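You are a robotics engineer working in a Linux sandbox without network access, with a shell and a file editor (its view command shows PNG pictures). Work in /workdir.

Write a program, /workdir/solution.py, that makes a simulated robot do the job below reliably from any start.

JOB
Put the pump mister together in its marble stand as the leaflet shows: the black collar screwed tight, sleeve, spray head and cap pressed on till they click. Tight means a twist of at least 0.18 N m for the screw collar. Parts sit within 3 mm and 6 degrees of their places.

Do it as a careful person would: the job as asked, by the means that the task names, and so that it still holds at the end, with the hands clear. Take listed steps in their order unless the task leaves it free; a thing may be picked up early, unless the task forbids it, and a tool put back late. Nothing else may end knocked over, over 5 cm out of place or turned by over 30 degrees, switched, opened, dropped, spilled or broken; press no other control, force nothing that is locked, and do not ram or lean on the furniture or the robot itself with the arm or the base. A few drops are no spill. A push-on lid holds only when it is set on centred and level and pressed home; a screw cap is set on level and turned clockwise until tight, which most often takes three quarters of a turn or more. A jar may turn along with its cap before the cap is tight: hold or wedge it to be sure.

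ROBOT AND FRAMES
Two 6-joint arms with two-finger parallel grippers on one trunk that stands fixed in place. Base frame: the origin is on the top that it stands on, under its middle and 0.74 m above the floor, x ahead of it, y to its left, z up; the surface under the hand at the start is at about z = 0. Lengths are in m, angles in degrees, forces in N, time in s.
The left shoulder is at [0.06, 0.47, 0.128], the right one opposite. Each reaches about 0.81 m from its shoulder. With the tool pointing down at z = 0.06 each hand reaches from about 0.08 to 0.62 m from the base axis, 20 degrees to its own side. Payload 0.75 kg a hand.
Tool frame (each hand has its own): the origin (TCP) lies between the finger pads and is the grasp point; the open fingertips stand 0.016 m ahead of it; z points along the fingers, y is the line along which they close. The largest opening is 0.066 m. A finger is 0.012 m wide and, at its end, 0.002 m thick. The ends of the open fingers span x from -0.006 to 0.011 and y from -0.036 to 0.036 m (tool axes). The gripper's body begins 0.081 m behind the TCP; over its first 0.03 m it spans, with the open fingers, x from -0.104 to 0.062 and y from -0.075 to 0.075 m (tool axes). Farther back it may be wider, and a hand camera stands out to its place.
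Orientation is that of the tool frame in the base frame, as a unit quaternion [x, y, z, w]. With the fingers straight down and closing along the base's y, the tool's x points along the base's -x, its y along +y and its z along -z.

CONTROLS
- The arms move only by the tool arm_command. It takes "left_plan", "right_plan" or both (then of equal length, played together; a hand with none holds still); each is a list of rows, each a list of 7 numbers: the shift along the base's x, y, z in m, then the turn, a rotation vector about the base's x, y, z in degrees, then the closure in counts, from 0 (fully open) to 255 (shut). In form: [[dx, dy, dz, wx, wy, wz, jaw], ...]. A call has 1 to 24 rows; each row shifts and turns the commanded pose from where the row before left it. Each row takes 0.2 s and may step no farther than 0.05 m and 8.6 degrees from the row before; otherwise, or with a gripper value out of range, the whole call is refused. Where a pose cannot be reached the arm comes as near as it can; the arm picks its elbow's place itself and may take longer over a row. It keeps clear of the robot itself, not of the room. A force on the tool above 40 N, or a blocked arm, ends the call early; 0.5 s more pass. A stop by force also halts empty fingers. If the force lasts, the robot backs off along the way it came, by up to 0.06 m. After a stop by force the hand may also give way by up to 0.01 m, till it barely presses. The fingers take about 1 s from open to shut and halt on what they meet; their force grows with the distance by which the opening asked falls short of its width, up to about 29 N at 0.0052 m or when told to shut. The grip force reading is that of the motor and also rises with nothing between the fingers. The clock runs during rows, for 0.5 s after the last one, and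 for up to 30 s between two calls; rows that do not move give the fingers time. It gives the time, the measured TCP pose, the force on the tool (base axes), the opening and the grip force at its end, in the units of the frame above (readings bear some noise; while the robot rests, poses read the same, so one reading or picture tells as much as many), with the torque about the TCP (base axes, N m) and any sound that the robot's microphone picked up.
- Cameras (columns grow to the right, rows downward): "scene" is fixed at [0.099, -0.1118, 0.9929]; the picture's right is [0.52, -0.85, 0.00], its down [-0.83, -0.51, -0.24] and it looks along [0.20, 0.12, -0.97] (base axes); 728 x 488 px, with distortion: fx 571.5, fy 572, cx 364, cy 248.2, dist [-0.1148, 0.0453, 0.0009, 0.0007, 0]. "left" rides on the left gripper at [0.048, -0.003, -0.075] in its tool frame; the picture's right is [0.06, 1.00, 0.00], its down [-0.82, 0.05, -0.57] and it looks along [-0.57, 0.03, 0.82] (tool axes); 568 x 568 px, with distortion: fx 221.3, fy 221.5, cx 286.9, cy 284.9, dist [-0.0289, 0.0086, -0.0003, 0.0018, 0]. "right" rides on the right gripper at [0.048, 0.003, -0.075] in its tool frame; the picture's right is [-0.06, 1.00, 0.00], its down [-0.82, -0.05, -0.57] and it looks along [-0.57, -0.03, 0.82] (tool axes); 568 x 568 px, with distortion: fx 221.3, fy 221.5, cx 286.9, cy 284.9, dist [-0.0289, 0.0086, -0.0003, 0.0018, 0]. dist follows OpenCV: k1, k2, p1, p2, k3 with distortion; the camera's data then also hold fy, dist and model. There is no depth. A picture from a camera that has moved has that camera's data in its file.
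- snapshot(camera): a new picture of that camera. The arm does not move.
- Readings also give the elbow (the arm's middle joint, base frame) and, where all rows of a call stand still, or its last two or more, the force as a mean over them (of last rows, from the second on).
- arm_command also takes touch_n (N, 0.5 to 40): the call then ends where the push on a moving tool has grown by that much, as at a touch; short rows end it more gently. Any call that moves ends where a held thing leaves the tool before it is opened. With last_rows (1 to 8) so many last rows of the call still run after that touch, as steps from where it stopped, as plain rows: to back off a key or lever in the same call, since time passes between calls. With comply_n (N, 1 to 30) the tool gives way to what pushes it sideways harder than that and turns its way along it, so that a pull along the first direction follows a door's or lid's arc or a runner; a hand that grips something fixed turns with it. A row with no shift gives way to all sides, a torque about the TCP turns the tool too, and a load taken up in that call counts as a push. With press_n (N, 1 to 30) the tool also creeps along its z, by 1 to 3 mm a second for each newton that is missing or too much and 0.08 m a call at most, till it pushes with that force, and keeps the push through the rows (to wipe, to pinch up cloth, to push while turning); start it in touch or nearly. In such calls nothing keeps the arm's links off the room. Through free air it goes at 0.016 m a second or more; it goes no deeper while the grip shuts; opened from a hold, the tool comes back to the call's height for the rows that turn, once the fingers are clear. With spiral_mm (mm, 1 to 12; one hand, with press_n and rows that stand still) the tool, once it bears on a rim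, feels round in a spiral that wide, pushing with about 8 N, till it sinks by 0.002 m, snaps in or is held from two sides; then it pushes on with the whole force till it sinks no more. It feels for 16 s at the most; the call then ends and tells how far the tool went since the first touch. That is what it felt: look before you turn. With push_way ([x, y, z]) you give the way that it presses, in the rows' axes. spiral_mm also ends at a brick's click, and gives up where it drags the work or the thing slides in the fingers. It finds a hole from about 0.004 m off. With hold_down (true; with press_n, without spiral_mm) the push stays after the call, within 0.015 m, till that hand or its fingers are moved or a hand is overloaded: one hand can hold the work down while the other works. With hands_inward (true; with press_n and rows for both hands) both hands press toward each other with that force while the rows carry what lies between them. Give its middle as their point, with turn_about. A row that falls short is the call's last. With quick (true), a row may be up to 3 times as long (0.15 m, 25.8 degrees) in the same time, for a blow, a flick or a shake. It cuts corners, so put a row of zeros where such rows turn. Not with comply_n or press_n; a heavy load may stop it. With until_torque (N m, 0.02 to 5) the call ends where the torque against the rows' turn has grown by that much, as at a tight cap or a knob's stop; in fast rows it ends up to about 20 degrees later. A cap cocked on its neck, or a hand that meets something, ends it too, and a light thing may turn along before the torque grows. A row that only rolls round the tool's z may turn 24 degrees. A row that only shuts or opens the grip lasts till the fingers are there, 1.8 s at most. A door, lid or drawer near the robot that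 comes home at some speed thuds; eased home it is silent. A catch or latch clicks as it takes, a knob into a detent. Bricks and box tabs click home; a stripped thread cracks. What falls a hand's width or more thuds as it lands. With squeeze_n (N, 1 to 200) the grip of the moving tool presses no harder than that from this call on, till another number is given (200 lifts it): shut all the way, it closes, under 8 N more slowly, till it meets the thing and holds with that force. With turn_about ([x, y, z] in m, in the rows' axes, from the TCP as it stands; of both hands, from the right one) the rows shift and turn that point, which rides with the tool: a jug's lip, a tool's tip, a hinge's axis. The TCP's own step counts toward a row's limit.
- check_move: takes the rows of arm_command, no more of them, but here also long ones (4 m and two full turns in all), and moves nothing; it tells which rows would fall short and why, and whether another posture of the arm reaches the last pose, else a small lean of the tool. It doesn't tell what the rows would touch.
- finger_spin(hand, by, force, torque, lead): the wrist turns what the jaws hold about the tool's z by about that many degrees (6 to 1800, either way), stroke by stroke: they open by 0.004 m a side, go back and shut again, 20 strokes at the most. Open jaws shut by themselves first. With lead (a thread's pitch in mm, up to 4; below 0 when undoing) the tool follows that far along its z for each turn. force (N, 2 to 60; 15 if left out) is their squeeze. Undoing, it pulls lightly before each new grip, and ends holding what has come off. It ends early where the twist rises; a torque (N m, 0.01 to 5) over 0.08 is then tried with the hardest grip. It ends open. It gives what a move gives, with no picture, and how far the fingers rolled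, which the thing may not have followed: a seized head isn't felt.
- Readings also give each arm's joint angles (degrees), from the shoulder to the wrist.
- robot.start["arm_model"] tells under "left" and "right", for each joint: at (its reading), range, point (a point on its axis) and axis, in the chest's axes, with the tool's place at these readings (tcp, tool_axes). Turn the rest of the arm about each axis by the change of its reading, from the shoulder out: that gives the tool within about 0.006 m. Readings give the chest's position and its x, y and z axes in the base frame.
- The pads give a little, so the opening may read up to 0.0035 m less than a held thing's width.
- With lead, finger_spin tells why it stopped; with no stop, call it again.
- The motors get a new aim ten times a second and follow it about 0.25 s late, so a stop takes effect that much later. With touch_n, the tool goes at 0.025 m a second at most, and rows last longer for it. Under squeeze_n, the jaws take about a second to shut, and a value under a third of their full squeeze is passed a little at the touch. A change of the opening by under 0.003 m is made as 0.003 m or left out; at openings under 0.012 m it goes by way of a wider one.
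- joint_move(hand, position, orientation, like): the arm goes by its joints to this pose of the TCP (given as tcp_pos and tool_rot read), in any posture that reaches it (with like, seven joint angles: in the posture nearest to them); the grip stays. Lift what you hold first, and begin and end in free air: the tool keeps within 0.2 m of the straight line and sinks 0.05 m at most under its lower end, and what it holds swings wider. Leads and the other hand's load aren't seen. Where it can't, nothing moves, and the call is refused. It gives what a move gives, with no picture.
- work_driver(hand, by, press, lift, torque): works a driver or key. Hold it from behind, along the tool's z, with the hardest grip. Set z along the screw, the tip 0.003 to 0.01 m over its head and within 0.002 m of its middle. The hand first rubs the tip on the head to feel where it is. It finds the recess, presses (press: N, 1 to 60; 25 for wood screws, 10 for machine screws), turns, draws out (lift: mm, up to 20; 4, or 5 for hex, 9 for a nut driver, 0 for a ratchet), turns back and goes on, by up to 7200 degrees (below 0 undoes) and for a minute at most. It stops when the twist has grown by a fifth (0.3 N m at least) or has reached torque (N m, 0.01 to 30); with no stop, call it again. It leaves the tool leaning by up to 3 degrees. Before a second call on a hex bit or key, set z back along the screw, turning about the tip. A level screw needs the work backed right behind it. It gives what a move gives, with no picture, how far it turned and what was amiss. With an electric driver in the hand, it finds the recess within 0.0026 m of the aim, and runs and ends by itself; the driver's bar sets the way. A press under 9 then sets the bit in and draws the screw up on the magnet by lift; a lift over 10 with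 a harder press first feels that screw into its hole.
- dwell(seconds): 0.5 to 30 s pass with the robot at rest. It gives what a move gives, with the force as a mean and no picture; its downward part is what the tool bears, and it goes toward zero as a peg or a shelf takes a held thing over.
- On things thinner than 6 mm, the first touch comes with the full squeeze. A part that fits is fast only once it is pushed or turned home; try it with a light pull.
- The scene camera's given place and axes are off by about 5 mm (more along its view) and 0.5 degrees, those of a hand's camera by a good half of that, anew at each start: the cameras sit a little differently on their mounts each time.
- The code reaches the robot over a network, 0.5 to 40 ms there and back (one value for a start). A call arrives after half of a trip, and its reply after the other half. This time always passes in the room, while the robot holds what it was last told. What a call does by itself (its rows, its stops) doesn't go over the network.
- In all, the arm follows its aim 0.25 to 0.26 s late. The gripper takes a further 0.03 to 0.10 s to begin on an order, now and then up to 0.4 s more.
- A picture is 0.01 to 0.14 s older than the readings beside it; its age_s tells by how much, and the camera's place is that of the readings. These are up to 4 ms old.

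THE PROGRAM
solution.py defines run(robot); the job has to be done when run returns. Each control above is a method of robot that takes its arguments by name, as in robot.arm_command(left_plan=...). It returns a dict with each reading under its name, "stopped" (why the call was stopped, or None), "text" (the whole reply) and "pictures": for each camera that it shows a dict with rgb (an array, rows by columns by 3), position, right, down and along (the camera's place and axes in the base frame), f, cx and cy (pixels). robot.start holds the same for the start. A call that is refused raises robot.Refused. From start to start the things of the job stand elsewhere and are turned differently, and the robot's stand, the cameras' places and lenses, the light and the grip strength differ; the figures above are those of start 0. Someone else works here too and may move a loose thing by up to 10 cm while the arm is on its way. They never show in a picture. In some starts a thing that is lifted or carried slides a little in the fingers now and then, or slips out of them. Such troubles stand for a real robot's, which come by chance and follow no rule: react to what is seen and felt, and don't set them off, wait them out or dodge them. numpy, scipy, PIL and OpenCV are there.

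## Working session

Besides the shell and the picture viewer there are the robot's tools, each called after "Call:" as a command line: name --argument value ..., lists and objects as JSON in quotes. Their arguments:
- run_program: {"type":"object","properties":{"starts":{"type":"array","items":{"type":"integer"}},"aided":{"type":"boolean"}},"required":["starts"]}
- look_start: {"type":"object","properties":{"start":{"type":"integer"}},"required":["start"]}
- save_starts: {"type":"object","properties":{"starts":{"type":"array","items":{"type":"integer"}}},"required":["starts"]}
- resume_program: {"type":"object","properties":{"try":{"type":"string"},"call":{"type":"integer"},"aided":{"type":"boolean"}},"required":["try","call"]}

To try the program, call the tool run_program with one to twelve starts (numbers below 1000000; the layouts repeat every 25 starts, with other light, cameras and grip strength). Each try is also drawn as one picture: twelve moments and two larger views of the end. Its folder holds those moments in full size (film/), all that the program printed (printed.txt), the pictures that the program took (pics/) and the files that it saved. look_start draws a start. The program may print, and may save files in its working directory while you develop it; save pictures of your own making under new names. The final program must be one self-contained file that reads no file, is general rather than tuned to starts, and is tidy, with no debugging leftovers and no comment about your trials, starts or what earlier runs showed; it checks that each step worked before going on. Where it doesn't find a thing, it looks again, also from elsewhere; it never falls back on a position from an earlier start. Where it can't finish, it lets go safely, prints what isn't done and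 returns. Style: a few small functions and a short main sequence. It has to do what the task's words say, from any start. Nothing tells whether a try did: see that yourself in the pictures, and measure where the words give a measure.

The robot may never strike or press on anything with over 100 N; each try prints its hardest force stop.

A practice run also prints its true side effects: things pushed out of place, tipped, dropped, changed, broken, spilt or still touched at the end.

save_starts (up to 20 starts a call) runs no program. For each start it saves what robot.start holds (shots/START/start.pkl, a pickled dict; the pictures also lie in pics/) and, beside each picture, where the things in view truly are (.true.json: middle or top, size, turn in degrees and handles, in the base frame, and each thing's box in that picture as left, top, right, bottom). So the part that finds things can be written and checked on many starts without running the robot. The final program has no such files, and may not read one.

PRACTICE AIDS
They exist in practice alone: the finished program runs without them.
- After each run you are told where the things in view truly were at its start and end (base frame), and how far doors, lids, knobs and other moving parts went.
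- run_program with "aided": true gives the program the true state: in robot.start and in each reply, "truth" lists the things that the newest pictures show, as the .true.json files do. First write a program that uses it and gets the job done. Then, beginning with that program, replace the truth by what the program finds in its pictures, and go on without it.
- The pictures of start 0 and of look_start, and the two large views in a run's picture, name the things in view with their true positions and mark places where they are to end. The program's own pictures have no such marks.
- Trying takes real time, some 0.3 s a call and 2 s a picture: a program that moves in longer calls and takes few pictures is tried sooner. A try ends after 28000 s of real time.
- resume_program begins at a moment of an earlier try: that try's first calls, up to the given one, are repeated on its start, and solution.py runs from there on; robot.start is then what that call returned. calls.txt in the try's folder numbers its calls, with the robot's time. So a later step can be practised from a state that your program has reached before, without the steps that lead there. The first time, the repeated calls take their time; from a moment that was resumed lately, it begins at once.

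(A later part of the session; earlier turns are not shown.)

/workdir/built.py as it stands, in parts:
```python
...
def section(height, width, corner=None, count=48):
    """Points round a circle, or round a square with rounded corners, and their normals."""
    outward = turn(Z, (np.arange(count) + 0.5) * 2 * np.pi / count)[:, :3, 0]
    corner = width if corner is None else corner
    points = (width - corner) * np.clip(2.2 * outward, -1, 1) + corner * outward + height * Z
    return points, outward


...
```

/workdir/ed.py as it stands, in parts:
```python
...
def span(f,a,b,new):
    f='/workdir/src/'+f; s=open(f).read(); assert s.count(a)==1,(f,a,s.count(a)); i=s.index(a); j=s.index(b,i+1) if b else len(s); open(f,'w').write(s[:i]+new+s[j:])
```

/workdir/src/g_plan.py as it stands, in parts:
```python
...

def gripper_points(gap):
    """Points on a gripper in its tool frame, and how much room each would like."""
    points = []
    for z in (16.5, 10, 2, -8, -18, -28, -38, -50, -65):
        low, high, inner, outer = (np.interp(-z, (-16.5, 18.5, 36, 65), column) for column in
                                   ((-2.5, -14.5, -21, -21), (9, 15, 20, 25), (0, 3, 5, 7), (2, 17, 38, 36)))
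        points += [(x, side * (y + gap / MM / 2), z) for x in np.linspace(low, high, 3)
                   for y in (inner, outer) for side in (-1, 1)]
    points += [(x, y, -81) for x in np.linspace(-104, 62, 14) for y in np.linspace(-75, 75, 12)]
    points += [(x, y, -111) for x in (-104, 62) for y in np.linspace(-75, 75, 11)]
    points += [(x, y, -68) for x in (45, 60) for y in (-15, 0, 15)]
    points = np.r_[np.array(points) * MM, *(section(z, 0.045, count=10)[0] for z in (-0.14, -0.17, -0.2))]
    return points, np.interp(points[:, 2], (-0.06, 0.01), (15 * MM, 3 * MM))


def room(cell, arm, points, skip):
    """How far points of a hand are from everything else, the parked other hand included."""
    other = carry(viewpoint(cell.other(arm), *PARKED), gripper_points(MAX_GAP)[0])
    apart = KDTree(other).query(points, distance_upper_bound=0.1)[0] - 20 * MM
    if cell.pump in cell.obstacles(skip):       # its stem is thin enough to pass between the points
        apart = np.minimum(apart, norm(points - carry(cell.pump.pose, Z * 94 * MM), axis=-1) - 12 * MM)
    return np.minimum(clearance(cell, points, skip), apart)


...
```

```bash
cd /workdir && cat src/c_view.py src/d_cell.py
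```

```text
# ---------------------------------------------------------------- pictures

def camera_pose(picture):
    axes = np.c_[picture["right"], picture["down"], picture["along"]]
    return pose(Rotation.from_matrix(axes).as_matrix(), picture["position"])


class View:
    """One picture, the pose of the camera that took it and where both hands were."""

    def __init__(self, picture, arm=None, arms=()):
        self.arm, self.given = arm, camera_pose(picture)
        self.focal = np.array([picture["f"], picture.get("fy", picture["f"])])
        self.centre = np.array([picture["cx"], picture["cy"]])
        self.lens = np.array(picture.get("dist", np.zeros(5)), float)
        self.rgb = cv2.GaussianBlur(picture["rgb"].astype(np.float32), (0, 0), 0.7)
        self.light = self.rgb.mean(2)
        self.warmth = (self.rgb[..., 0] - self.rgb[..., 2]) / (self.light + 25)
        self.size = np.array(self.light.shape[::-1])
        self.grey = np.full(3, np.median(self.light))   # the board's colour in this picture
        self.hidden = np.zeros(self.light.shape, np.uint8)
        self.hands = {each: (each.q, each.gap) for each in arms}
        self.sightings = []
        self.place(self.given)
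        if arm:
            self.hands[arm] = arm.unchain(self.given @ inv(arm.mount)), arm.gap

    def place(self, camera):
        self.camera, self.eye = camera, camera[:3, 3]

    def project(self, points):
        """Pixels of base-frame points; points far outside the view land at (-1000, -1000)."""
        local = (points - self.eye) @ self.camera[:3, :3]
        ahead = local[..., 2] > 0.35 * norm(local, axis=-1)
        x, y = np.moveaxis(local[..., :2] / np.where(ahead, local[..., 2], 1)[..., None], -1, 0)
        k1, k2, p1, p2, k3 = self.lens
        r2 = x * x + y * y
        radial = 1 + r2 * (k1 + r2 * (k2 + r2 * k3))
        flat = np.stack([x * radial + 2 * p1 * x * y + p2 * (r2 + 2 * x * x),
                         y * radial + 2 * p2 * x * y + p1 * (r2 + 2 * y * y)], -1)
        return np.where(ahead[..., None], flat * self.focal + self.centre, -1000.0)

    def inside(self, pixels, margin=4):
        return ((pixels >= margin) & (pixels < self.size - margin - 1)).all(-1)

    def sees(self, pixels):
        """Which pixels lie in the picture and not on a gripper."""
        spots = np.clip(pixels.round().astype(int), 0, self.size - 1)
        return self.inside(pixels) & (self.hidden[spots[..., 1], spots[..., 0]] == 0)

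    def tint(self, rgb):
        """Redness, yellowness and brightness of colours, each zero for the board's grey."""
        red, green, blue = np.moveaxis(np.log(rgb / self.grey + 0.03), -1, 0)
        return red - green, green - blue, (red + green + blue) / 3

    def across(self, points, outward, along):
        """Pixels of edge points, and unit steps across the edge toward its outer side."""
        pixels = self.project(points)
        tangent = unit(self.project(points + 1e-5 * along) - pixels)
        normal = np.c_[tangent[:, 1], -tangent[:, 0]]
        side = ((self.project(points + 1e-5 * outward) - pixels) * normal).sum(1)
        return pixels, normal * np.where(side < 0, -1, 1)[:, None]

    def leverage(self, points, normals):
        """How far edge points move across their edge for a twist about the base origin."""
        pixels = self.project(points)
        slope = np.stack([((self.project(points + 1e-5 * axis) - pixels) * normals).sum(1)
                          for axis in (X, Y, Z)], 1) / 1e-5
        return np.c_[slope, np.cross(points, slope)]


def sample(image, pixels):
    grid = pixels.astype(np.float32)
    return cv2.remap(image, grid[..., 0], grid[..., 1], cv2.INTER_LINEAR,
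                     borderMode=cv2.BORDER_REPLICATE)


def profiles(image, pixels, normals, reach):
    """Offsets along each normal, the image's slope there, and its values before and behind."""
    offsets = np.arange(-reach - 3, reach + 3.01, 0.5)
    line = pixels[:, None] + normals[:, None] * offsets[:, None]
    aside = normals[:, None, ::-1] * (1.0, -1.0)
    values = sum(sample(image, line + k * aside) for k in (-1, 0, 1)) / 3
    slope = 2 * gaussian_filter1d(values, 1.3, axis=1, order=1)
    return offsets[5:-5], slope[:, 5:-5], values[:, 1:-9], values[:, 9:-1]


def peaks(offsets, strength, favour=1.0):
    """Place and worth of each row's best peak; near and favoured ones are preferred."""
    middle, worth = strength[:, 1:-1], (strength * favour)[:, 1:-1]
    worth = worth * ((middle >= strength[:, :-2]) & (middle >= strength[:, 2:]))
    near = np.exp(-0.6 * (offsets[1:-1] / offsets[-1]) ** 2)
    rows, best = np.arange(len(strength)), np.argmax(worth * near, 1)
    low, top, high = (strength[rows, best + k] for k in range(3))
    fine = np.clip(0.5 * (low - high) / np.minimum(low - 2 * top + high, -1e-9), -1, 1)
    return offsets[best + 1] + 0.5 * fine, worth[rows, best]


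def robust_step(design, miss, prior, offset, reach, trust=1.0):
    """Least-squares step that ignores stray edges, and the weight that each edge got."""
    step = np.zeros(design.shape[1])
    for scale in np.geomspace(max(reach / 2, 0.8), max(reach / 8, 0.8), 6):
        weight = 1 / (1 + ((miss - design @ step) / scale) ** 2) ** 2
        weighted = design.T * weight * trust / (1.5 * scale) ** 2
        step = np.linalg.solve(weighted @ design + prior, weighted @ miss - prior @ offset)
    return step, weight


# ---------------------------------------------------------------- the work cell

BOARD_SIZE = np.array([0.289, 0.459, 0.012])
STAND_SIZE = np.array([0.12, 0.12, 0.036])
POCKET_SIZE = np.array([0.045, 0.045, 0.036])
# Outline of a finger's tip in the tool frame, with y counted from the pad outward.
FINGERTIP = np.array([[15.2, 17.1, -18.5], [8.5, 0.2, 16.9],
                      [-1.6, 0.0, 16.3], [-21.3, 5.5, -36.9]]) * MM
FINGER_ROOT = np.array([[16.1, 35.9, -30.4], [25, 6.9, -45], [13, 52, -42],
                        [21.5, 6.3, -60.8], [-20, 8.2, -71], [-5, 36, -71]]) * MM
ARM_DOUBT = np.r_[np.array([1.5, 1, 1, 4, 2, 4]) * DEG, [5 * MM] * 3, [0.6 * DEG] * 3,
                  [3 * MM] * 3, [0.3 * DEG] * 3]
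SCENE_DOUBT = np.r_[[6 * MM] * 3, [0.6 * DEG] * 3]
PLACE_DOUBT = np.array([20 * MM, 20 * MM, 4 * DEG])
PLANAR = [0, 1, 5]


def rim_of_box(size, count, corner):
    """Points on the top edges of a box that stands on the origin, with outward normals."""
    outward = np.repeat([X, Y, -X, -Y], count, 0)
    along = np.cross(Z, outward)
    spread = np.tile(np.linspace(-1, 1, count), 4)[:, None]
    return outward * size / 2 + along * (size / 2 - corner) * spread + Z * size, outward, along


def finger_edges(gap):
    """Points on the outline of both fingertips, with outward normals and directions."""
    points, outward, along = [], [], []
    for side in (-1, 1):
        corners = (FINGERTIP + Y * gap / 2) * (1, side, 1)
        for k, share, out in ((0, np.linspace(0, 0.85, 10), X), (1, np.linspace(0.2, 0.8, 4), -side * Y),
                              (2, np.linspace(0.06, 1, 14), -side * Y)):
            way = corners[k + 1] - corners[k]
            points += list(corners[k] + share[:, None] * way)
            outward += [out] * len(share)
            along += [unit(way)] * len(share)
    return np.array(points), np.array(outward), np.array(along)


class Cell:
    """The robot, the board and the stand, all calibrated against each other."""

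    def __init__(self, robot):
        self.robot = robot
        self.arms = self.left, self.right = Arm(robot, "left"), Arm(robot, "right")
        self.error = np.zeros(48)           # both arms, scene camera, board, stand
        self.left.error, self.right.error = self.error[:18], self.error[18:36]
        self.doubt = np.r_[ARM_DOUBT, ARM_DOUBT, SCENE_DOUBT, PLACE_DOUBT, PLACE_DOUBT]
        self.guess = {}                     # first estimates of the board's and stand's poses
        self.tours, self.known = 0, False   # surveys made, and whether the last one still holds
        self.parts = make_parts()
        self.pump = self.parts[2]
        self.stand, self.holder = Part("stand", STAND, black), Part("holder", HOLDER)

    def other(self, arm):
        return self.right if arm is self.left else self.left

    def obstacles(self, skip=None):
        return [thing for thing in (self.stand, self.holder, *self.parts)
                if thing is not skip and thing.pose is not None]

    def todo(self):
        return [part for part in self.parts if not part.done]

    def work(self):
        """The stand and what has been put together in it so far."""
        return [self.stand] + [part for part in self.parts if part.done]

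    def fixture(self, name):
        """Pose of the middle of the underside of the board or the stand."""
        twist = np.zeros(6)
        twist[PLANAR] = self.error[42:45] if name == "board" else self.error[45:48]
        return self.guess[name] @ nudge(twist)

    def look(self, arm=None):
        """A new view from a hand's camera, or from the scene camera."""
        name = arm.side if arm else "scene"
        view = View(self.robot.snapshot(camera=name)["pictures"][name], arm, self.arms)
        self.aim(view)
        self.cover(view)
        if self.guess:
            self.balance(view)
        return view

    def aim(self, view):
        """Give a view its true camera pose; returns that pose's slope along the errors."""
        slope, arm = np.zeros((6, 48)), view.arm
        if not arm:
            view.place(view.given @ nudge(self.error[36:42]))
            slope[:, 36:42] = adjoint(view.camera)
            return slope
        nominal, twists = arm.chain(view.hands[arm][0] + arm.error[:6])
        view.tool = arm.base() @ nominal
        view.place(view.tool @ arm.mount @ nudge(arm.error[12:]))
        first = 0 if arm is self.left else 18
        slope[:, first:first + 18] = np.c_[twists, adjoint(shift(arm.shoulder)), adjoint(view.camera)]
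        return slope

    def cover(self, view):
        """Mark the pixels of a view that show a finger or the camera's own gripper."""
        mask = np.zeros_like(view.hidden)
        mask[int(0.83 * len(mask)):] = bool(view.arm)
        for arm, (q, gap) in view.hands.items():
            for side in (-1, 1):
                corners = (np.r_[FINGERTIP, FINGER_ROOT] + Y * gap / 2) * (1, side, 1)
                pixels = view.project(carry(arm.tool(q), corners)).round().astype(np.int32)
                pixels = pixels[pixels[:, 0] != -1000]
                if len(pixels):
                    cv2.fillConvexPoly(mask, cv2.convexHull(pixels), 1)
        view.hidden = cv2.dilate(mask, np.ones((5, 5)))

    def balance(self, view):
        """Take a view's white balance and exposure from the bare board."""
        spots = (np.mgrid[-9:10, -9:10, 20:21].T.reshape(-1, 3) / 20) * BOARD_SIZE
        pixels = view.project(carry(self.fixture("board"), spots[norm(spots, axis=1) > 0.1]))
        seen = view.sees(pixels)
        if seen.sum() > 12:
            view.grey = np.median(sample(view.rgb, pixels[None])[0, seen], 0)

    def frame(self, name, view):
        return view.tool if name == "fingers" else self.fixture(name)

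    def sight(self, view, name, reach):
        """Find the edges of the board, the stand or the fingers near where they should be."""
        frame = self.frame(name, view)
        if name == "fingers":
            model, image, least = finger_edges(view.hands[view.arm][1]), view.light, 4
        elif name == "board":
            model, image, least = rim_of_box(BOARD_SIZE, 50, 15 * MM), view.warmth, 0.03
        else:
            model, image, least = rim_of_box(STAND_SIZE, 20, 12 * MM), view.light, 2.5
        points, outward, along = carry(frame, model[0]), *(m @ frame[:3, :3].T for m in model[1:])
        pixels, normals = view.across(points, outward, along)
        offset, strength = peaks(*profiles(image, pixels, normals, reach)[:2])
        found = pixels + normals * offset[:, None]
        good = (view.inside if name == "fingers" else view.sees)(found) & (strength > least)
        if name == "stand":
            good &= ((view.eye - points) * outward).sum(1) < -2 * MM
        view.sightings.append((name, model[0][good], found[good], normals[good]))

    def equations(self, view):
        """Slopes along the errors, and misses in pixels, of all that a view has sighted."""
        slope = self.aim(view)
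        for name, local, found, normals in view.sightings:
            frame, motion = self.frame(name, view), -slope
            if name == "fingers":
                motion[:, np.arange(48) % 18 < 12] = 0
            else:
                first = 42 if name == "board" else 45
                motion[:, first:first + 3] = adjoint(frame)[:, PLANAR]
            points = carry(frame, local)
            yield (view.leverage(points, normals) @ motion,
                   ((found - view.project(points)) * normals).sum(1))

    def calibrate(self, views, reaches, names=("board", "stand", "fingers")):
        """Fit all errors to the views, searching for their edges ever more closely."""
        for reach in reaches:
            for view in views:
                self.aim(view)
                self.cover(view)
                view.sightings = []
                for name in names:
                    if name != "fingers" or view.arm:
                        self.sight(view, name, reach)
            design, miss = map(np.concatenate, zip(*(
                pair for view in views for pair in self.equations(view))))
            self.error += robust_step(design, miss, np.diag(self.doubt ** -2), self.error, reach)[0]
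        for view in views:
            self.aim(view)
            self.balance(view)


def from_above(views, grid, feature):
    """A picture feature averaged over the views at these points; zero where none sees them."""
    total, count = np.zeros((2,) + grid.shape[:-1])
    for view in views:
        pixels = view.project(grid)
        seen = view.sees(pixels)
        values = sample(feature(view), pixels)
        low, high = np.percentile(values[seen], (3, 60)) if seen.any() else (0, 1)
        total += seen * (np.clip((values - low) / (high - low + 1e-6), 0, 1) - 0.5)
        count += seen
    return total / np.maximum(count, 1)


def search_rectangle(views, size, middle, span, yaws, feature):
    """Rough pose of a rectangle inside which a picture feature is lower than around it."""
    steps = np.arange(-125, 126) * 4 * MM
    offsets = steps[:, None, None] * X + steps[:, None] * Y
    image, best = from_above(views, middle + Z * size + offsets, feature), (-np.inf,)
    for yaw in yaws:
        local = offsets @ turn(Z, yaw)[:3, :3]
        outside = (np.abs(local) - size / 2)[..., :2].max(-1)
        outer, inner = np.abs(outside - 0.01) < 0.01, np.abs(outside + 0.03) < 0.03
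        score = cv2.filter2D(image, -1, outer / outer.sum() - inner / inner.sum())
        score[(np.abs(local) > span)[..., :2].any(-1)] = -np.inf
        spot = np.unravel_index(score.argmax(), score.shape)
        if score[spot] > best[0]:
            best = score[spot], shift(middle + offsets[spot]) @ turn(Z, yaw)
    return best[1]


# Viewpoints of the right hand (x, y, z, lean and roll in degrees); the left's mirror them.
SURVEY = ((0.20, -0.30, 0.22, 0, 0), (0.36, -0.27, 0.20, 0, -50), (0.43, -0.14, 0.21, 12, -110),
          (0.34, -0.10, 0.19, 0, -30), (0.32, -0.02, 0.19, 35, 0), (0.33, -0.08, 0.20, 0, 65),
          (0.22, -0.03, 0.21, 10, 110), (0.17, -0.13, 0.21, 0, 25))
FARTHER = ((0.12, -0.42, 0.22, 0, 0), (0.42, -0.40, 0.21, 0, 0), (0.46, -0.27, 0.21, 12, 60))
PARKED = (0.17, -0.33, 0.23, 0, 0)


def viewpoint(arm, x, y, z, lean, roll):
    side = 1 if arm.side == "right" else -1
    position = np.array([x, y * side, z])
    return leaning(position, heading(position - arm.shoulder), lean * DEG, roll * side * DEG)


def survey(cell):
    """Views of the board from many sides, others on each tour."""
    views, spots = [], np.array(FARTHER + SURVEY if cell.tours else SURVEY)
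    spots[:, 4] += 25 * np.sin(2.4 * cell.tours)
    cell.tours += 1
    cell.left.move(viewpoint(cell.left, *PARKED), settle=0)
    for arm in (cell.right, cell.left):
        for spot in spots:
            arm.move(viewpoint(arm, *spot))
            views.append(cell.look(arm))
        arm.move(viewpoint(arm, *PARKED), settle=0)
    return views


def find_fixtures(cell, views):
    """Find the board and the empty stand, and calibrate the arms and cameras against them."""
    views = views + [cell.look()]
    board = search_rectangle(views, BOARD_SIZE, 0.35 * X, 0.2, np.arange(-90, 90, 3) * DEG,
                             lambda view: view.warmth)
    cell.guess["board"], cell.error[42:] = board, 0
    cell.calibrate(views, (30, 30, 20, 12, 8, 4), ("board", "fingers"))
    stand = cell.fixture("board") @ shift(Z * BOARD_SIZE)
    for size, span in ((STAND_SIZE, (BOARD_SIZE - STAND_SIZE) / 2), (POCKET_SIZE, 0.04)):
        stand = search_rectangle(views, size, stand[:3, 3], span, [heading(stand[:3, 0])],
                                 lambda view: view.light)
    cell.guess["stand"] = stand
    cell.calibrate(views, (8, 4, 3, 3))
```

```bash
cd /workdir && cat src/e_shape.py src/f_parts.py; cat tracer.py summ.py t28.py
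```

```text
# ---------------------------------------------------------------- shapes and their edges

def section(height, width, corner=None, count=48):
    """Points round a circle, or round a square with rounded corners, and their normals."""
    outward = turn(Z, (np.arange(count) + 0.5) * 2 * np.pi / count)[:, :3, 0]
    corner = width if corner is None else corner
    points = (width - corner) * np.clip(2.2 * outward, -1, 1) + corner * outward + height * Z
    return points, outward


class Shape:
    """A solid of stacked sections, each given as height, half width and corner radius in mm."""

    def __init__(self, outline, holes=()):
        self.outline = np.array([(*row, row[1])[:3] for row in outline]) * MM
        self.height, self.radius = np.ptp(self.outline[:, 0]), self.outline[:, 1].max()
        self.square = bool((self.outline[:, 1] > self.outline[:, 2]).any())
        heights, widths = self.outline.T[:2]
        levels = np.linspace(heights[0], heights[-1])
        self.middle = Z * np.average(levels, weights=np.interp(levels, heights, widths) ** 2)
        # Tilt and height of the middle when it stands, stands on its head and lies.
        tilts = np.arange(60, 120.1, 0.5)[:, None] * DEG
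        depths = (widths * np.sin(tilts) + (self.middle[2] - heights) * np.cos(tilts)).max(1)
        self.rests = [(0, self.middle[2] - heights[0]), (np.pi, heights[-1] - self.middle[2]),
                      (tilts[depths.argmin(), 0], depths.min())]
        rings = [section(*row) for row in self.outline] + [section(*np.array(row) * MM) for row in holes]
        self.points, self.outward = map(np.concatenate, zip(*rings))
        self.along = np.concatenate([unit(np.roll(p, -1, 0) - np.roll(p, 1, 0)) for p, _ in rings])
        self.hole = np.arange(len(self.points)) >= 48 * len(outline)
        walls = [section(*row) for low, high in zip(self.outline, self.outline[1:])
                 if abs(high[1] - low[1]) < (high[0] - low[0]) / 4
                 for row in np.linspace(low, high, int((high[0] - low[0]) / (1.5 * MM)))[1:-1]]
        self.walls = np.array(walls).swapaxes(0, 1)

    def resting(self, spot, yaw, rest):
        """The pose in which it rests in one of its three ways, with its middle over a spot."""
        tilt, height = self.rests[rest]
        return shift(spot + Z * height) @ turn(Z, yaw) @ turn(Y, tilt) @ shift(-self.middle)

    def distance(self, points):
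        """Roughly how far points in the shape's own frame lie outside it."""
        heights, z = self.outline[:, 0], points[..., 2]
        width, corner = (np.interp(z, heights, self.outline[:, k]) for k in (1, 2))
        beyond = np.maximum(np.abs(points[..., :2]) - (width - corner)[..., None], 0)
        return np.maximum(norm(beyond, axis=-1) - corner, np.maximum(heights[0] - z, z - heights[-1]))

    def crosses(self, starts, rays):
        """Which rays, in the shape's own frame, pass through it ahead of their start."""
        size = norm([self.height / 2, 1.42 * self.radius])
        closest = ((Z * (self.outline[0, 0] + self.height / 2) - starts) * rays).sum(1)
        lengths = np.maximum(closest[:, None] + np.linspace(-size, size, 40), 1.5 * MM)
        return (self.distance(starts[:, None] + lengths[..., None] * rays[:, None]) < -0.15 * MM).any(1)

    def edges(self, eye):
        """Rims and sides seen from a point: places, normals, directions, and which are outline."""
        points, outward = self.walls
        rays = points - eye
        bearing = np.arctan2(np.cross(-eye, rays)[..., 2], rays[..., :2] @ -eye[:2])
        pick = np.tile(np.arange(len(points)), 2), np.r_[bearing.argmin(1), bearing.argmax(1)]
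        points, outward = np.r_[self.points, points[pick]], np.r_[self.outward, outward[pick]]
        along = np.r_[self.along, np.tile(Z, (len(pick[0]), 1))]
        hole = np.r_[self.hole, np.zeros(len(pick[0]), bool)]
        rays = unit(eye - points)
        seen = ~self.crosses(points, rays)
        outline = ~self.crosses(points + 0.8 * MM * outward - 0.1 * rays, rays) & ~hole
        return points[seen], outward[seen], along[seen], outline[seen], hole[seen]


# ---------------------------------------------------------------- the parts

def ramp(value, low, high):
    return np.clip((value - low) / (high - low), 0, 1)


def teal(red, yellow, light):
    return ramp(0.55 * yellow - red, 0.05, 0.2)


def orange(red, yellow, light):
    return ramp(red, 0.3, 0.45) * ramp(yellow, 0.2, 0.35)


def gold(red, yellow, light):
    return ramp(yellow - 1.5 * red, 0.03, 0.12) * ramp(yellow, 0.25, 0.35)


def pink(red, yellow, light):
    return ramp(red - yellow, 0.12, 0.28) * ramp(yellow, 0.3, 0.2)


def black(red, yellow, light):
    return ramp(light, -0.35, -0.65) * ramp(np.hypot(red, yellow), 0.35, 0.2)


def white(red, yellow, light):
    return ramp(light, 0.1, 0.26) * ramp(np.hypot(red, yellow), 0.2, 0.1)


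@dataclass(eq=False)
class Part:
    name: str
    shape: Shape
    colour: object = None
    grip: float = 0             # height on the part at which the pads hold it, mm
    bite: float = 0             # how far the fingertips reach past that point, mm
    seat: float = 0             # height of its foot over the stand's foot when in place, mm
    entry: float = 0            # how far above its seat it begins to pass the work, mm
    inside: float = 0           # how far above its seat it is past all that it can catch on, mm
    fastening: str = ""         # "screw" or "snap"
    drag: float = 0             # friction on its way in, N
    sway: float = 0.7           # how far it may turn between the pads, degrees
    pose: np.ndarray = None     # of the middle of its foot; None while it is not known
    fast: bool = False          # it has clicked or come tight
    done: bool = False

    @property
    def centre(self):
        return carry(self.pose, self.shape.middle)

    @property
    def width(self):
        return 2 * np.interp(self.grip * MM, *self.shape.outline.T[:2])

    @property
    def hang(self):
        """How far it may come to hang below the pads if it slides and swings in the hand."""
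        return np.hypot(self.grip * MM, self.shape.radius) + 12 * MM


def make_parts():
    """The mister's parts in the leaflet's order."""
    return [
        Part("bottle", Shape([(0, 21.9, 4.5), (70.3, 21.9, 4.5), (72, 20.4, 3), (74.5, 10.9), (87, 10.9)], [(87, 8.4)]),
             teal, grip=54, bite=12, seat=13, entry=23, inside=6, sway=1.5),
        Part("neck bush", Shape([(0, 6.5), (9, 7.5), (9, 11.3), (16, 11.3)], [(14.8, 5)]),
             orange, grip=13, bite=3.5, seat=91, entry=9, inside=6.5),
        Part("pump", Shape([(0, 1.9), (58, 1.9), (63, 4.6), (81.5, 4.6), (81.5, 10), (88.5, 10),
                            (88.5, 2.7), (104, 2.7)]),
             white, grip=98.5, bite=6, seat=27, entry=80, inside=8, sway=3),
        Part("collar", Shape([(0, 14.3), (30, 14.3)], [(0, 12), (30, 4.1)]),
             black, grip=21, bite=9, seat=87.5, entry=43.5, inside=13, fastening="screw"),
        Part("sleeve", Shape([(0, 19.9), (4, 19.9), (4, 16.2), (36, 16.2)], [(0, 15), (36, 8.75)]),
             gold, grip=18, bite=10, seat=85, entry=46, inside=12, fastening="snap"),
        Part("spray head", Shape([(0, 7.2), (15.3, 7.2), (16, 6.5)], [(0.4, 3.3)]),
             pink, grip=11, bite=3.5, seat=122.3, entry=8.7, inside=4, fastening="snap", drag=5.5),
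        Part("cap", Shape([(0, 20), (56.6, 20)], [(0, 17)]),
             white, grip=34, bite=12, seat=89, entry=49.5, inside=12, fastening="snap"),
    ]


STAND = Shape([(0, 60, 8), (36, 60, 8)], [(35.5, 23, 1)])
# The holder and what it leaves to be seen of the pump, both measured from the pump's foot.
HOLDER = Shape([(-6, 15, 2), (80, 15, 2)])
PUMP_TOP = Shape([(81.5, 10), (88.5, 10), (88.5, 2.7), (104, 2.7)])


# ---------------------------------------------------------------- measuring by edges

# How far a fit may shift (mm) and turn (degrees) a thing along and about its pivot's axes.
ANYWHERE = np.array([8, 8, 8, 10, 10, 10])
RESTING = np.array([4, 4, 0.2, 0.2, 0.2, 5])
ON_WORK = np.array([0.5, 0.5, 4, 0.3, 0.3, 0.3])
SHIFTED = np.array([1.5, 1.5, 0.5, 0.01, 0.01, 0.7])


def match_edges(cell, part, view, reach):
    """For each visible edge: slopes along a twist, miss in pixels, weight, clearness, outline or not."""
    local, outward, along, outline, hole = part.shape.edges(carry(inv(part.pose), view.eye))
    points, rotation = carry(part.pose, local), part.pose[:3, :3]
    pixels, normals = view.across(points, outward @ rotation.T, along @ rotation.T)
    seen = view.sees(pixels) & ~blocked(cell, points, view.eye, part) & (outline | (reach < 5))
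    if not seen.any():
        return np.zeros((0, 6)), *np.zeros((4, 0))
    offsets, slope, inner, outer = profiles(view.rgb, pixels[seen], normals[seen], reach)
    own, beyond = part.colour(*view.tint(inner)), part.colour(*view.tint(outer))
    favour = np.where(outline[seen, None], own * (1 - 0.7 * beyond), np.maximum(own, beyond))
    favour = np.where(hole[seen, None], beyond * (slope.sum(-1) > 0), favour)
    miss, worth = peaks(offsets, norm(slope, axis=-1) / view.grey.mean(), favour + 0.12)
    weight = np.minimum(0.12 / norm(points[seen] - view.eye, axis=1) * part.shape.radius / 0.015, 1)
    return view.leverage(points[seen], normals[seen]), miss, weight, ramp(worth, 0.004, 0.02), outline[seen]


def blocked(cell, points, eye, part=None):
    """Which points lie behind some other thing as seen from the eye."""
    result = np.zeros(len(points), bool)
    for other in cell.obstacles(part):
        frame = inv(other.pose)
        starts = carry(frame, points)
        result |= other.shape.crosses(starts, unit(carry(frame, eye) - starts))
    return result


def fit(cell, parts, views, reaches, doubt=ANYWHERE, pivot=None):
    """Move parts as one till their edges match the views.

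    Returns the share of the edges that were found, and the evidence for this pose.
    """
    pivot = shift(parts[-1].centre) if pivot is None else pivot
    firsts = [part.pose for part in parts]
    # Blur makes things look fatter or thinner, so each view's outline may be off as a whole.
    prior = np.diag(np.r_[doubt * np.repeat([MM, DEG], 3), np.full(len(views), 0.6)] ** -2)
    twist = np.zeros(len(prior))
    for reach in reaches:
        edges = [match_edges(cell, part, view, reach) for view in views for part in parts]
        which = np.repeat(np.arange(len(edges)) // len(parts), [len(each[1]) for each in edges])
        design, miss, weight, clear, outline = map(np.concatenate, zip(*edges))
        design = np.c_[design @ adjoint(pivot), np.eye(len(views))[which] * outline[:, None]]
        step, _ = robust_step(design, miss, prior, twist, reach, weight * clear)
        twist[:6] += step[:6]
        for part, first in zip(parts, firsts):
            part.pose = pivot @ nudge(twist[:6]) @ inv(pivot) @ first
    found = weight @ (clear * ramp(np.abs(miss - design @ step), 1.3, 0.7))
    return found / (weight.sum() + 3), found - 0.5 * weight.sum()


# ---------------------------------------------------------------- finding

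def blobs(cell, part, views, count=6):
    """Places at which the views agree on a patch of the part's colour and size."""
    shape = part.shape
    grid = np.mgrid[0.02:0.6:0.005, -0.5:0.42:0.005, 0.008:0.17:0.011].transpose(3, 1, 2, 0)
    total, seeing = np.zeros((2,) + grid.shape[:-1])
    for view in views:
        pixels = view.project(grid)
        own = part.colour(*view.tint(view.rgb)).astype(np.float32)
        seen = view.sees(pixels)
        total += seen * sample(own, pixels.reshape(-1, *pixels.shape[2:])).reshape(seen.shape)
        seeing += seen
    vote, size = total / (seeing + 0.5), shape.radius / 0.005
    score = (gaussian_filter(vote, (0, size / 3, size / 3))
             - gaussian_filter(vote, (0, 1.5 * size, 1.5 * size)))
    behind = carry(inv(cell.fixture("board")), grid)[..., 0] > BOARD_SIZE[0] / 2 + 5 * MM
    top = 0.02 + (2 * shape.radius if part is cell.pump else shape.outline[-1, 0])
    floating = (grid[..., 2] > top) & (norm((grid - cell.stand.pose[:3, 3])[..., :2], axis=-1) > 0.08)
    barred = behind | floating | (clearance(cell, grid, part) < 3 * MM)
    vote[barred] = score[barred] = 0
    span = np.clip(0.6 * shape.height, 1.2 * shape.radius, 2.4 * shape.radius)
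    for _ in range(count):
        best = np.unravel_index(score.argmax(), score.shape)
        if score[best] < 0.1:
            break
        spot, mass = grid[best], np.maximum(vote - 0.7 * vote[best], 0)
        for _ in range(3):
            near = norm(grid - spot, axis=-1) < span
            spot = np.average(grid[near], 0, mass[near] + 1e-9)
        yield spot
        score[norm((grid - grid[best])[..., :2], axis=-1) < span + 0.02] = 0


def rest_poses(cell, part, spot):
    """The ways in which a part may stand or lie at a spot."""
    shape, floor = part.shape, floor_under(cell, spot)
    if shape is PUMP_TOP:
        return [shift(spot - Z * height * MM) for height in (84, 90)]
    if spot[2] > floor + shape.height + 0.03:       # it is caught on the work
        return [shift(spot) @ turn(Z, yaw) @ turn(Y, tilt) @ shift(-shape.middle)
                for tilt in np.arange(0, 181, 45) * DEG for yaw in np.arange(0, 360, 45) * DEG]
    spot = np.r_[spot[:2], floor]
    if part is cell.pump:
        return [shape.resting(spot, yaw, 2) for yaw in np.arange(0, 360, 12) * DEG]
    upright = np.arange(4 if shape.square else 1) * np.pi / 8
    return ([shape.resting(spot, yaw, rest) for yaw in upright for rest in (0, 1)]
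            + [shape.resting(spot, yaw, 2) for yaw in np.arange(0, 360, 30) * DEG])


def floor_under(cell, spot):
    """Height of the table, the board or the stand under a point."""
    floor = 0
    for name, size in (("board", BOARD_SIZE), ("stand", STAND_SIZE)):
        if (np.abs(carry(inv(cell.fixture(name)), spot)[:2]) < size[:2] / 2).all():
            floor += size[2]
    return floor


def nearest_views(cell, part, views, spot, count):
    """The views that show a spot best."""
    probes = spot + part.shape.radius * np.r_[np.eye(3), -np.eye(3)[:2], [0 * Z]]
    def worth(view):
        clear = view.sees(view.project(probes)) & ~blocked(cell, probes, view.eye, part)
        return clear.mean() ** 2 / norm(view.eye - spot)
    return sorted(views, key=worth)[-count:]


def choose_pose(cell, part, views, poses, *freedom):
    """Fit each of these poses; returns share, evidence and pose of the most convincing."""
    for reaches in ((10, 6, 3), (5, 3, 2, 2)):
        trials = [(0, -np.inf, None)]
        for part.pose in poses:
            share, evidence = fit(cell, [part], views, reaches, *freedom)
            if freedom or clearance(cell, carry(part.pose, part.shape.points), part).min() > -6 * MM:
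                trials.append((share, evidence, part.pose))
        trials.sort(key=lambda trial: -trial[1])
        poses = [trial[2] for trial in trials[:-1][:3]]
    part.pose = trials[0][2]
    return trials[0]


def search(cell, part, views):
    """Look for a part in these views; its pose stays None if it isn't there."""
    best = 0.5, 0, None
    for spot in blobs(cell, part, views):
        near = nearest_views(cell, part, views, spot, 4)
        best = max(best, choose_pose(cell, part, near, rest_poses(cell, part, spot)),
                   key=lambda trial: trial[0])
        if best[0] > 0.7:
            break
    part.pose = None if best[2] is None else settled(cell, part, best[2])
    return best


def settled(cell, part, at):
    """A measured pose, set exactly on its support if it nearly rests there."""
    shape, centre = part.shape, carry(at, part.shape.middle)
    tilt, azimuth = np.arccos(np.clip(at[2, 2], -1, 1)), heading(at[:3, 2])
    spin = heading((turn(Y, -tilt) @ turn(Z, -azimuth) @ at)[:3, 0]) if shape.square else 0
    for (rest, height), tolerance in zip(shape.rests, (10, 10, 4)):
        if abs(tilt - rest) < tolerance * DEG:
            tilt, height = rest, height + floor_under(cell, centre)
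            if abs(centre[2] - height) < 3 * MM:
                centre[2] = height
    return shift(centre) @ turn(Z, azimuth) @ turn(Y, tilt) @ turn(Z, spin) @ shift(-shape.middle)


def place_of(cell, part):
    return cell.stand.pose @ shift(Z * part.seat * MM)


def over_seat(cell, part):
    """How far a part is above its seat, in mm; infinite unless it is in line with it."""
    offset = carry(inv(place_of(cell, part)), part.pose[:3, 3]) / MM
    return offset[2] if norm(offset[:2]) < 9 and part.pose[2, 2] > 0.98 else np.inf


def match_work(cell, views, reaches, doubt):
    """Move the work from where it was surveyed to where these views show it, if they do."""
    cell.stand.pose = cell.fixture("stand")
    for part in cell.work()[1:]:
        part.pose = place_of(cell, part)
    return fit(cell, cell.work(), views, reaches, doubt)[0] > 0.4


def check_seat(cell, part, views):
    """Look for a part on the work; it is done if it is on its seat, and fast if it has to be."""
    known = part.pose
    poses = [shift(Z * height * MM) @ place_of(cell, part) for height in (0, 0.6 * part.inside)]
    if choose_pose(cell, part, views, poses, ON_WORK)[0] < 0.45:
        part.pose = known
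    elif abs(over_seat(cell, part)) < (2.5 * part.fast if part.fastening else 5):
        part.pose, part.done = place_of(cell, part), True
    return part.done


def find_work(cell, views):
    """Find the stand, and see how far the mister has got."""
    near = cell.guess and nearest_views(cell, cell.stand, views, cell.stand.centre, 6)
    if near and match_work(cell, near, (15, 10, 6, 4, 2, 2), RESTING):
        x, y, _ = cell.stand.pose[:3, 3]
        cell.guess["stand"] = shift([x, y, BOARD_SIZE[2]]) @ turn(Z, heading(cell.stand.pose[:3, 0]))
        cell.error[45:] = 0
        check_seat(cell, cell.todo()[0], near)
    elif cell.work() == [cell.stand]:
        find_fixtures(cell, views)
        cell.stand.pose = cell.fixture("stand")


def find_parts(cell):
    """Survey the table and find all that is still loose, where it was last or elsewhere."""
    views = survey(cell)
    find_work(cell, views)
    for part in cell.todo():
        if part.pose is not None:
            near = nearest_views(cell, part, views, part.centre, 4)
            if fit(cell, [part], near, (6, 4, 2, 2), RESTING)[0] < 0.55:
                part.pose = None
    if cell.holder.pose is None:
        top = Part("pump", PUMP_TOP, white)
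        search(cell, top, views)
        if top.pose is not None:
            cell.holder.pose = cell.pump.pose = shift(top.pose[:3, 3])
    for part in cell.todo():
        if part.pose is None:
            search(cell, part, views)
    cell.known = True
"""dev tracing of the built solution"""
from common import *
import functools
CELL=[None]
def n(): c=CELL[0]; return len(c.robot.log)-1+getattr(c,'off',0)
def truth(part):
    t=CELL[0].robot.truth.get(NAMES[part.name.split()[-1]]); 
    return '' if not t else f"| T {[round(x*1000) for x in t['centre']]} foot {round(t['foot_top_z'][0]*1000)} tilt {t['tilt']}"
def state(arm):
    c=CELL[0]; p=arm.load
    if not p: return f'F {arm.push} gap {arm.gap*1000:.1f}'
    return f'{p.name} off {(p.pose-place_of(c,p))[:3,3]/MM} lean {p.pose[:2,2]/DEG} F {arm.push} gap {arm.gap*1000:.1f}'+(' CLICK' if arm.clicked else '')
def save(cell,tag):
    for a in cell.arms: a.reply={k:v for k,v in a.reply.items() if k!='pictures'}
    cell.at=n(); pickle.dump(cell,open(f'ck_{cell.at}.pkl','wb'))
def restore(robot,path):
    cell=pickle.load(open(path,'rb')); cell.robot=robot; cell.off=cell.at
    cell.left.error, cell.right.error = cell.error[:18], cell.error[18:36]
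    for a in cell.arms: a.robot=robot
    for t,new in zip(cell.parts,make_parts()):
        for k,v in vars(new).items():
            if k not in('pose','done','fast'): setattr(t,k,v)
    cell.stand.shape=STAND; cell.holder.shape=HOLDER
    CELL[0]=cell; return cell
def hook(name,after=None,before=None,owner=None):
    owner=owner or S; f=getattr(owner,name)
    @functools.wraps(f)
    def g(*a,**k):
        b=before(*a,**k) if before else None
        r=f(*a,**k)
        if after: after(r,b,*a,**k)
        return r
    setattr(owner,name,g)
LAST={}
def shot(tag,part,views,work=()):
    ims=[]
    for v in views:
        c=carry(part.pose,Z*(part.shape.height/2 if part.name!='pump' else .05)); u=np.round(v.project(c)); h=int(221*max(.035,part.shape.radius*2.4,part.shape.height*.55)/norm(c-v.eye))
        im=overlay(part.shape,part.pose,v,400,c,h)
        for t in work: dots(im,t.shape,t.pose,v,u,h,400)
        ims+=[im]
    if hasattr(CELL[0].robot,'_r'): vis.sheet(ims,f'v{n():03d}_{tag}.png',len(ims))
def install():
    hook('__init__',after=lambda r,b,c,robot: CELL.__setitem__(0,c),owner=Cell)
    hook('fit',after=lambda r,b,cell,parts,views,*a: LAST.update(fit=r,views=views,parts=parts))
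    hook('choose_pose',after=lambda r,b,*a: (LAST.update(choose=r),LAST.setdefault('passes',[]).append(r[0])))
    def found(r,b,cell):
        print(n(),'found, tour',cell.tours,'stand',cell.stand.pose[:2,3]/MM,round(heading(cell.stand.pose[:3,0])/DEG,1))
        for p in cell.todo(): print('    ',p.name,None if p.pose is None else (p.centre/MM).round(0),None if p.pose is None else round(np.arccos(p.pose[2,2].clip(-1,1))/DEG),truth(p))
    hook('find_parts',after=found,before=lambda cell: cell.tours and save(cell,''))
    hook('advance',before=lambda cell,part: (save(cell,''),print(n(),'== advance',part.name,'clock',cell.right.reply['clock'])))
    hook('plan_transfer',after=lambda r,b,cell,part,goal: print('    plan',r[0].side,'pitch',round(np.arctan2(-r[1][0,2],-r[1][2,2])/DEG),'goal' if r[2] is goal else f'stopover {r[2][:3,3]/MM} up {r[2][2,2]:.0f}'))
    hook('look_again',before=lambda c,p,v: LAST.update(fits=[]),after=lambda r,b,*a: LAST.update(fit=LAST['fits'][0]))
    hook('fit',after=lambda r,b,*a: LAST.setdefault('fits',[]).append(r))
    hook('grasp',before=lambda c,a,p,h: p.centre,after=lambda r,b,c,a,p,h: print(n(),'grasp share %.2f'%LAST['fit'][0],'moved',(p.centre-b)/MM,'hold err',(carry(a.hold,Z*p.grip*MM)-carry(h,Z*p.grip*MM))/MM,'gap',round(a.gap*1000,1),'grip',a.reply[a.side+'_finger_force']))
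    def work(r,b,c,a): LAST.update(anchor=LAST['fit'][0],view=r,shift=(c.stand.pose-c.fixture('stand'))[:3,3]/MM)
    hook('look_at_work',after=work)
    def meas(r,b,c,a,view):
        d=difference(a.load.pose,b); print(n(),'measured %.2f anchor %.2f'%(max(LAST['passes']),LAST.get('anchor',0)),np.array(LAST['passes']),LAST.get('shift'),'d',d[:3]/MM,d[3:]/DEG,state(a),truth(a.load)); shot('m',a.load,[view],c.work())
    hook('measure_hold',before=lambda c,a,v: a.load.pose,after=meas)
    def low(r,b,a,at):
        f=[x[2][a.side+'_ft_force'][2] for x in a.robot.log[b:]]; print(n(),'lowered',state(a),'steps',len(f),'free max',max(f[:-3] or [0]))
    hook('lower',before=lambda a,at: len(a.robot.log),after=low)
    def play(r,b,a,rows,**o):
        if 'spiral_mm' in o: print(n(),'SPIRAL',o['spiral_mm'],state(a),a.reply['stopped'] and a.reply['stopped'][30:90],[v for k,v in a.reply.items() if 'went' in k])
        if 'until_torque' in o: LAST['turned']=LAST.get('turned',0)+(a.q[5]-b)/DEG
        if a.reply.get('heard') not in(None,'snap'): print(n(),'HEARD',a.reply['heard'])
    hook('play',before=lambda a,*r,**o: a.q[5],after=play,owner=Arm)
    hook('press_home',after=lambda r,b,a: print(n(),'pressed',state(a)))
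    hook('screw_tight',after=lambda r,b,a: print(n(),'tight',a.twist,'turned',round(LAST.pop('turned',0)),state(a)))
    def seen(r,b,c,p,views):
        at=LAST['choose'][2]; print(n(),'seen',p.name,r,'%.2f'%LAST['choose'][0],'anchor %.2f'%LAST.get('anchor',0),(at-place_of(c,p))[:3,3]/MM,truth(p))
        P=p.pose; p.pose=at; shot('s',p,views,c.work()[:-1]); p.pose=P
    hook('check_seat',after=seen)
    def premeas(c,a,view):
        LAST['passes']=[]
        if not hasattr(c.robot,'_r'): return
        for x in c.arms: x.reply={k:v for k,v in x.reply.items() if k!='pictures'}
        c.at=n(); pickle.dump((c,a.side),open(f'ms_{n()}.pkl','wb'))
    hook('measure_hold',before=premeas)
    hook('set_down',before=lambda c,a,at: a.load,after=lambda r,b,c,a,at: print(n(),'set down',b.centre/MM))
    def tr(self,*a):
        Exception.__init__(self,*a); print(n(),'TROUBLE',a[0],'| last fit %.2f choose %.2f'%(LAST.get('fit',[0])[0],LAST.get('choose',[0])[0]))
        try: shot('t',LAST['parts'][-1],LAST['views'])
        except Exception: pass
    Trouble.__init__=tr
def go(robot,ck=None):
    install()
    def main(robot):
        if ck is None: return S.run(robot)
        cell=restore(robot,ck); S.assemble(cell); S.clear_hands(cell)
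    harness.wrap(robot,main)
import sys,glob,re
for d in sorted(glob.glob(f'/workdir/runs/{sys.argv[1]}*'),key=lambda d:int(d.split('start')[1])):
    L=open(d+'/dev.txt').read().split('\n'); print('---',d.split('/')[-1],[l for l in L if l.startswith(('Not done','calls'))])
    part=''; k=0
    for l in L:
        if '== advance' in l: part=l.split('advance ')[1].split(' clock')[0]
        o=None
        if 'TROUBLE' in l or 'HEARD' in l or 'Error' in l or 'Traceback' in l: o=l[:150]
        elif 'SPIRAL' in l: o=l[:75]+' '+l[-32:]
        elif 'plan' in l and 'stopover' in l: o='    '+part+l[3:60]
        elif re.match(r'\d+ measured',l):
            d=[float(x) for x in re.search(r' d \[(.*?)\]',l).group(1).split()]
            if float(l.split()[2])<.4 or max(map(abs,d))>2.5: o=l[:200]
        elif ' seen ' in l and 'False' in l and float(re.search(r'False (\S+)',l).group(1))>.3: o=l[:150]
        elif re.match(r'\d+ tight',l) and not 1000<int(l.split()[4])<1200: o=l[:100]
        if o:
            k+=1
            if k<int(sys.argv[2] if len(sys.argv)>2 else 14): print(o)
from off import *
run=sys.argv[1]; cell=at(run,int(sys.argv[2])); p=cell.todo()[0]; goal=place_of(cell,p)
t=time.time(); a=grasp_costs(cell,p,p.pose); b=grasp_costs(cell,p,goal,True); print(time.time()-t)
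o=np.argsort(PITCHES)
for k in (0,1): print(' '.join(f'{PITCHES[n]/DEG:.0f}:{a[k,n]:.1f}+{b[k,n]:.1f}' for n in o if np.isfinite(a[k,n])))
arm,hold,tg=plan_transfer(cell,p,goal); c,tool=best_tool(cell,arm,p,p.pose,hold); print(arm.side,round(np.arctan2(-hold[0,2],-hold[2,2])/DEG),tg is goal,'z',tool[:3,2],'x',tool[:3,0])
pts,w=gripper_points(p.width+.012); rm=room(cell,arm,carry(tool,pts),p); k=(rm/w).argmin(); print(rm[k]/MM,pts[k]/MM,carry(tool,pts[k])/MM)
```

```bash
cd /workdir && cat ed.py && python3 - <<'E'
from ed import *
span('src/g_plan.py','def gripper_points(gap):','def room(cell',
'''def gripper_points(gap):
    """Points on a gripper in its tool frame, and how much room each would like."""
    points = []
    for z in (16.5, 10, 2, -8, -18, -28, -38, -48, -60):
        low, high, inner, outer = (np.interp(-z, (-16.5, 18.5, 36, 48, 60), column) for column in (
            (-2.5, -14.5, -21, -26, -20), (9, 15, 20, 25, 22), (0, 3, 5, 6, 7), (2, 17, 36, 36, 36)))
        points += [(x, side * (y + gap / MM / 2), z) for x in np.linspace(low, high, 3)
                   for y in (inner, outer) for side in (-1, 1)]
    boxes = (np.mgrid[-25:25:4j, -75:75:11j, -100:-72:2j],      # the fingers' rail
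             np.mgrid[37:62:3j, -14:14:3j, -95:-70:2j],         # the camera
             np.mgrid[-110:-38:6j, -30:30:5j, -135:-93:2j])     # the bracket opposite
    wrist = (section(z, 45, count=10)[0] for z in (-140, -170, -200))
    points = np.r_[points, *(box.reshape(3, -1).T for box in boxes), *wrist] * MM
    return points, np.interp(points[:, 2], (-0.06, 0.01), (15 * MM, 3 * MM))


''')
E
sed -n 18,40p src/g_plan.py; python3 -c "import tracer"; python3 t28.py 031_start19 72; cat runs/031_start19/dev.txt | head -40
```

```text
def sub(f,a,b):
    f='/workdir/src/'+f; s=open(f).read(); assert s.count(a)==1,(f,a,s.count(a)); open(f,'w').write(s.replace(a,b))
def span(f,a,b,new):
    f='/workdir/src/'+f; s=open(f).read(); assert s.count(a)==1,(f,a,s.count(a)); i=s.index(a); j=s.index(b,i+1) if b else len(s); open(f,'w').write(s[:i]+new+s[j:])


def gripper_points(gap):
    """Points on a gripper in its tool frame, and how much room each would like."""
    points = []
    for z in (16.5, 10, 2, -8, -18, -28, -38, -50, -65):
        low, high, inner, outer = (np.interp(-z, (-16.5, 18.5, 36, 65), column) for column in
                                   ((-2.5, -14.5, -21, -21), (9, 15, 20, 25), (0, 3, 5, 7), (2, 17, 38, 36)))
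        points += [(x, side * (y + gap / MM / 2), z) for x in np.linspace(low, high, 3)
                   for y in (inner, outer) for side in (-1, 1)]
    points += [(x, y, -81) for x in np.linspace(-104, 62, 14) for y in np.linspace(-75, 75, 12)]
    points += [(x, y, -111) for x in (-104, 62) for y in np.linspace(-75, 75, 11)]
    points += [(x, y, -68) for x in (45, 60) for y in (-15, 0, 15)]
    points = np.r_[np.array(points) * MM, *(section(z, 0.045, count=10)[0] for z in (-0.14, -0.17, -0.2))]
    return points, np.interp(points[:, 2], (-0.06, 0.01), (15 * MM, 3 * MM))


def room(cell, arm, points, skip):
    """How far points of a hand are from everything else, the parked other hand included."""
    other = carry(viewpoint(cell.other(arm), *PARKED), gripper_points(MAX_GAP)[0])
    apart = KDTree(other).query(points, distance_upper_bound=0.1)[0] - 20 * MM
    if cell.pump in cell.obstacles(skip):       # its stem is thin enough to pass between the points
        apart = np.minimum(apart, norm(points - carry(cell.pump.pose, Z * 94 * MM), axis=-1) - 12 * MM)
0.32346582412719727


36 found, tour 1 stand [341.98 -62.88] 0.5
     bottle [337. 205.  43.] 15 | T [337, 208, 48] foot 0 tilt 16
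     neck bush [466.  59.  22.] 0 | T [465, 61, 20] foot 12 tilt 0
     pump [427.  63.  91.] 0 | T [425, 65, 70] foot 18 tilt 0
     collar [ 369. -352.   15.] 0 | T [366, -349, 15] foot 0 tilt 0
     sleeve [ 351. -194.   29.] 0 | T [349, -191, 30] foot 12 tilt 0
     spray head [ 199. -252.    8.] 0 | T [197, -248, 8] foot 0 tilt 0
     cap [361.  53.  40.] 0 | T [360, 55, 41] foot 12 tilt 0
36 == advance bottle clock 28.9
    plan left pitch 20 goal
48 grasp share 0.68 moved [0.15 1.55 0.02] hold err [ 0.2   0.   -0.42] gap 42.8 grip 32.6
55 measured 0.72 anchor 0.62 [0.72] [-1.02  0.17 -0.02] d [-1.12  1.11  1.34] [ 0.16 -0.15 -0.26] bottle off [-0.13  0.73 31.53] lean [-0.15 -0.37] F -0.1 gap 42.8 | T [340, -60, 99] foot 55 tilt 0
63 lowered bottle off [ 0.41 -0.38 21.49] lean [-0.08  0.68] F 9.9 gap 42.8 steps 8 free max 4.3
64 SPIRAL 3 bottle off [-0.01 -1.75  0.94] lean [-0.88  3.09] F -0.1 gap 42.8 it sank and bears again, or is held from two sides; the comm [[-0.001, 0.001, -0.0205]]
68 lowered bottle off [ 0.91 -1.61  1.19] lean [-0.42  0.99] F 9.0 gap 42.8 steps 4 free max -0.8
72 seen bottle True 0.66 anchor 0.72 [-0.2  -0.12  0.01] | T [340, -60, 69] foot 25 tilt 0
72 == advance neck bush clock 74.8
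    plan left pitch 20 goal
76 TROUBLE the neck bush is no longer where it was | last fit 0.00 choose 0.66
Looking again, because the neck bush is no longer where it was.
127 seen neck bush False 0.23 anchor 0.72 [-0.31  0.37  4.69] | T [465, 61, 20] foot 12 tilt 0
127 found, tour 2 stand [341.5  -62.65] -0.3
     neck bush [466.  59.  22.] 0 | T [465, 61, 20] foot 12 tilt 0
     pump [426.  62.  91.] 0 | T [425, 65, 70] foot 18 tilt 0
     collar [ 369. -351.   15.] 0 | T [366, -349, 15] foot 0 tilt 0
     sleeve [ 351. -194.   29.] 0 | T [349, -191, 30] foot 12 tilt 0
     spray head [ 199. -252.    8.] 0 | T [197, -248, 8] foot 0 tilt 0
     cap [361.  53.  40.] 0 | T [360, 55, 41] foot 12 tilt 0
127 == advance neck bush clock 188.0
    plan left pitch 20 goal
131 TROUBLE the neck bush is no longer where it was | last fit 0.00 choose 0.23
Looking again, because the neck bush is no longer where it was.
182 seen neck bush False 0.25 anchor 0.72 [0.34 0.51 4.81] | T [465, 61, 20] foot 12 tilt 0
182 found, tour 3 stand [341.61 -63.46] 0.6
     neck bush [467.  59.  22.] 0 | T [465, 61, 20] foot 12 tilt 0
     pump [426.  62.  91.] 0 | T [425, 65, 70] foot 18 tilt 0
     collar [ 369. -352.   15.] 0 | T [366, -349, 15] foot 0 tilt 0
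     sleeve [ 352. -194.   29.] 0 | T [349, -191, 30] foot 12 tilt 0
     spray head [ 199. -252.    8.] 0 | T [197, -248, 8] foot 0 tilt 0
     cap [361.  53.  40.] 0 | T [360, 55, 41] foot 12 tilt 0Traceback (most recent call last):
  File "<stdin>", line 2, in <module>
  File "/workdir/ed.py", line 4, in span
    f='/workdir/src/'+f; s=open(f).read(); assert s.count(a)==1,(f,a,s.count(a)); i=s.index(a); j=s.index(b,i+1) if b else len(s); open(f,'w').write(s[:i]+new+s[j:])
                           ~~~~^^^
FileNotFoundError: [Errno 2] No such file or directory: '/workdir/src/src/g_plan.py'
Traceback (most recent call last):
  File "/workdir/t28.py", line 6, in <module>
    arm,hold,tg=plan_transfer(cell,p,goal); c,tool=best_tool(cell,arm,p,p.pose,hold); print(arm.side,round(np.arctan2(-hold[0,2],-hold[2,2])/DEG),tg is goal,'z',tool[:3,2],'x',tool[:3,0])
                ~~~~~~~~~~~~~^^^^^^^^^^^^^
  File "/workdir/built.py", line 1195, in plan_transfer
    raise Trouble(f"neither hand can take up the {part.name} where it is")
sol.Trouble: neither hand can take up the neck bush where it is
```

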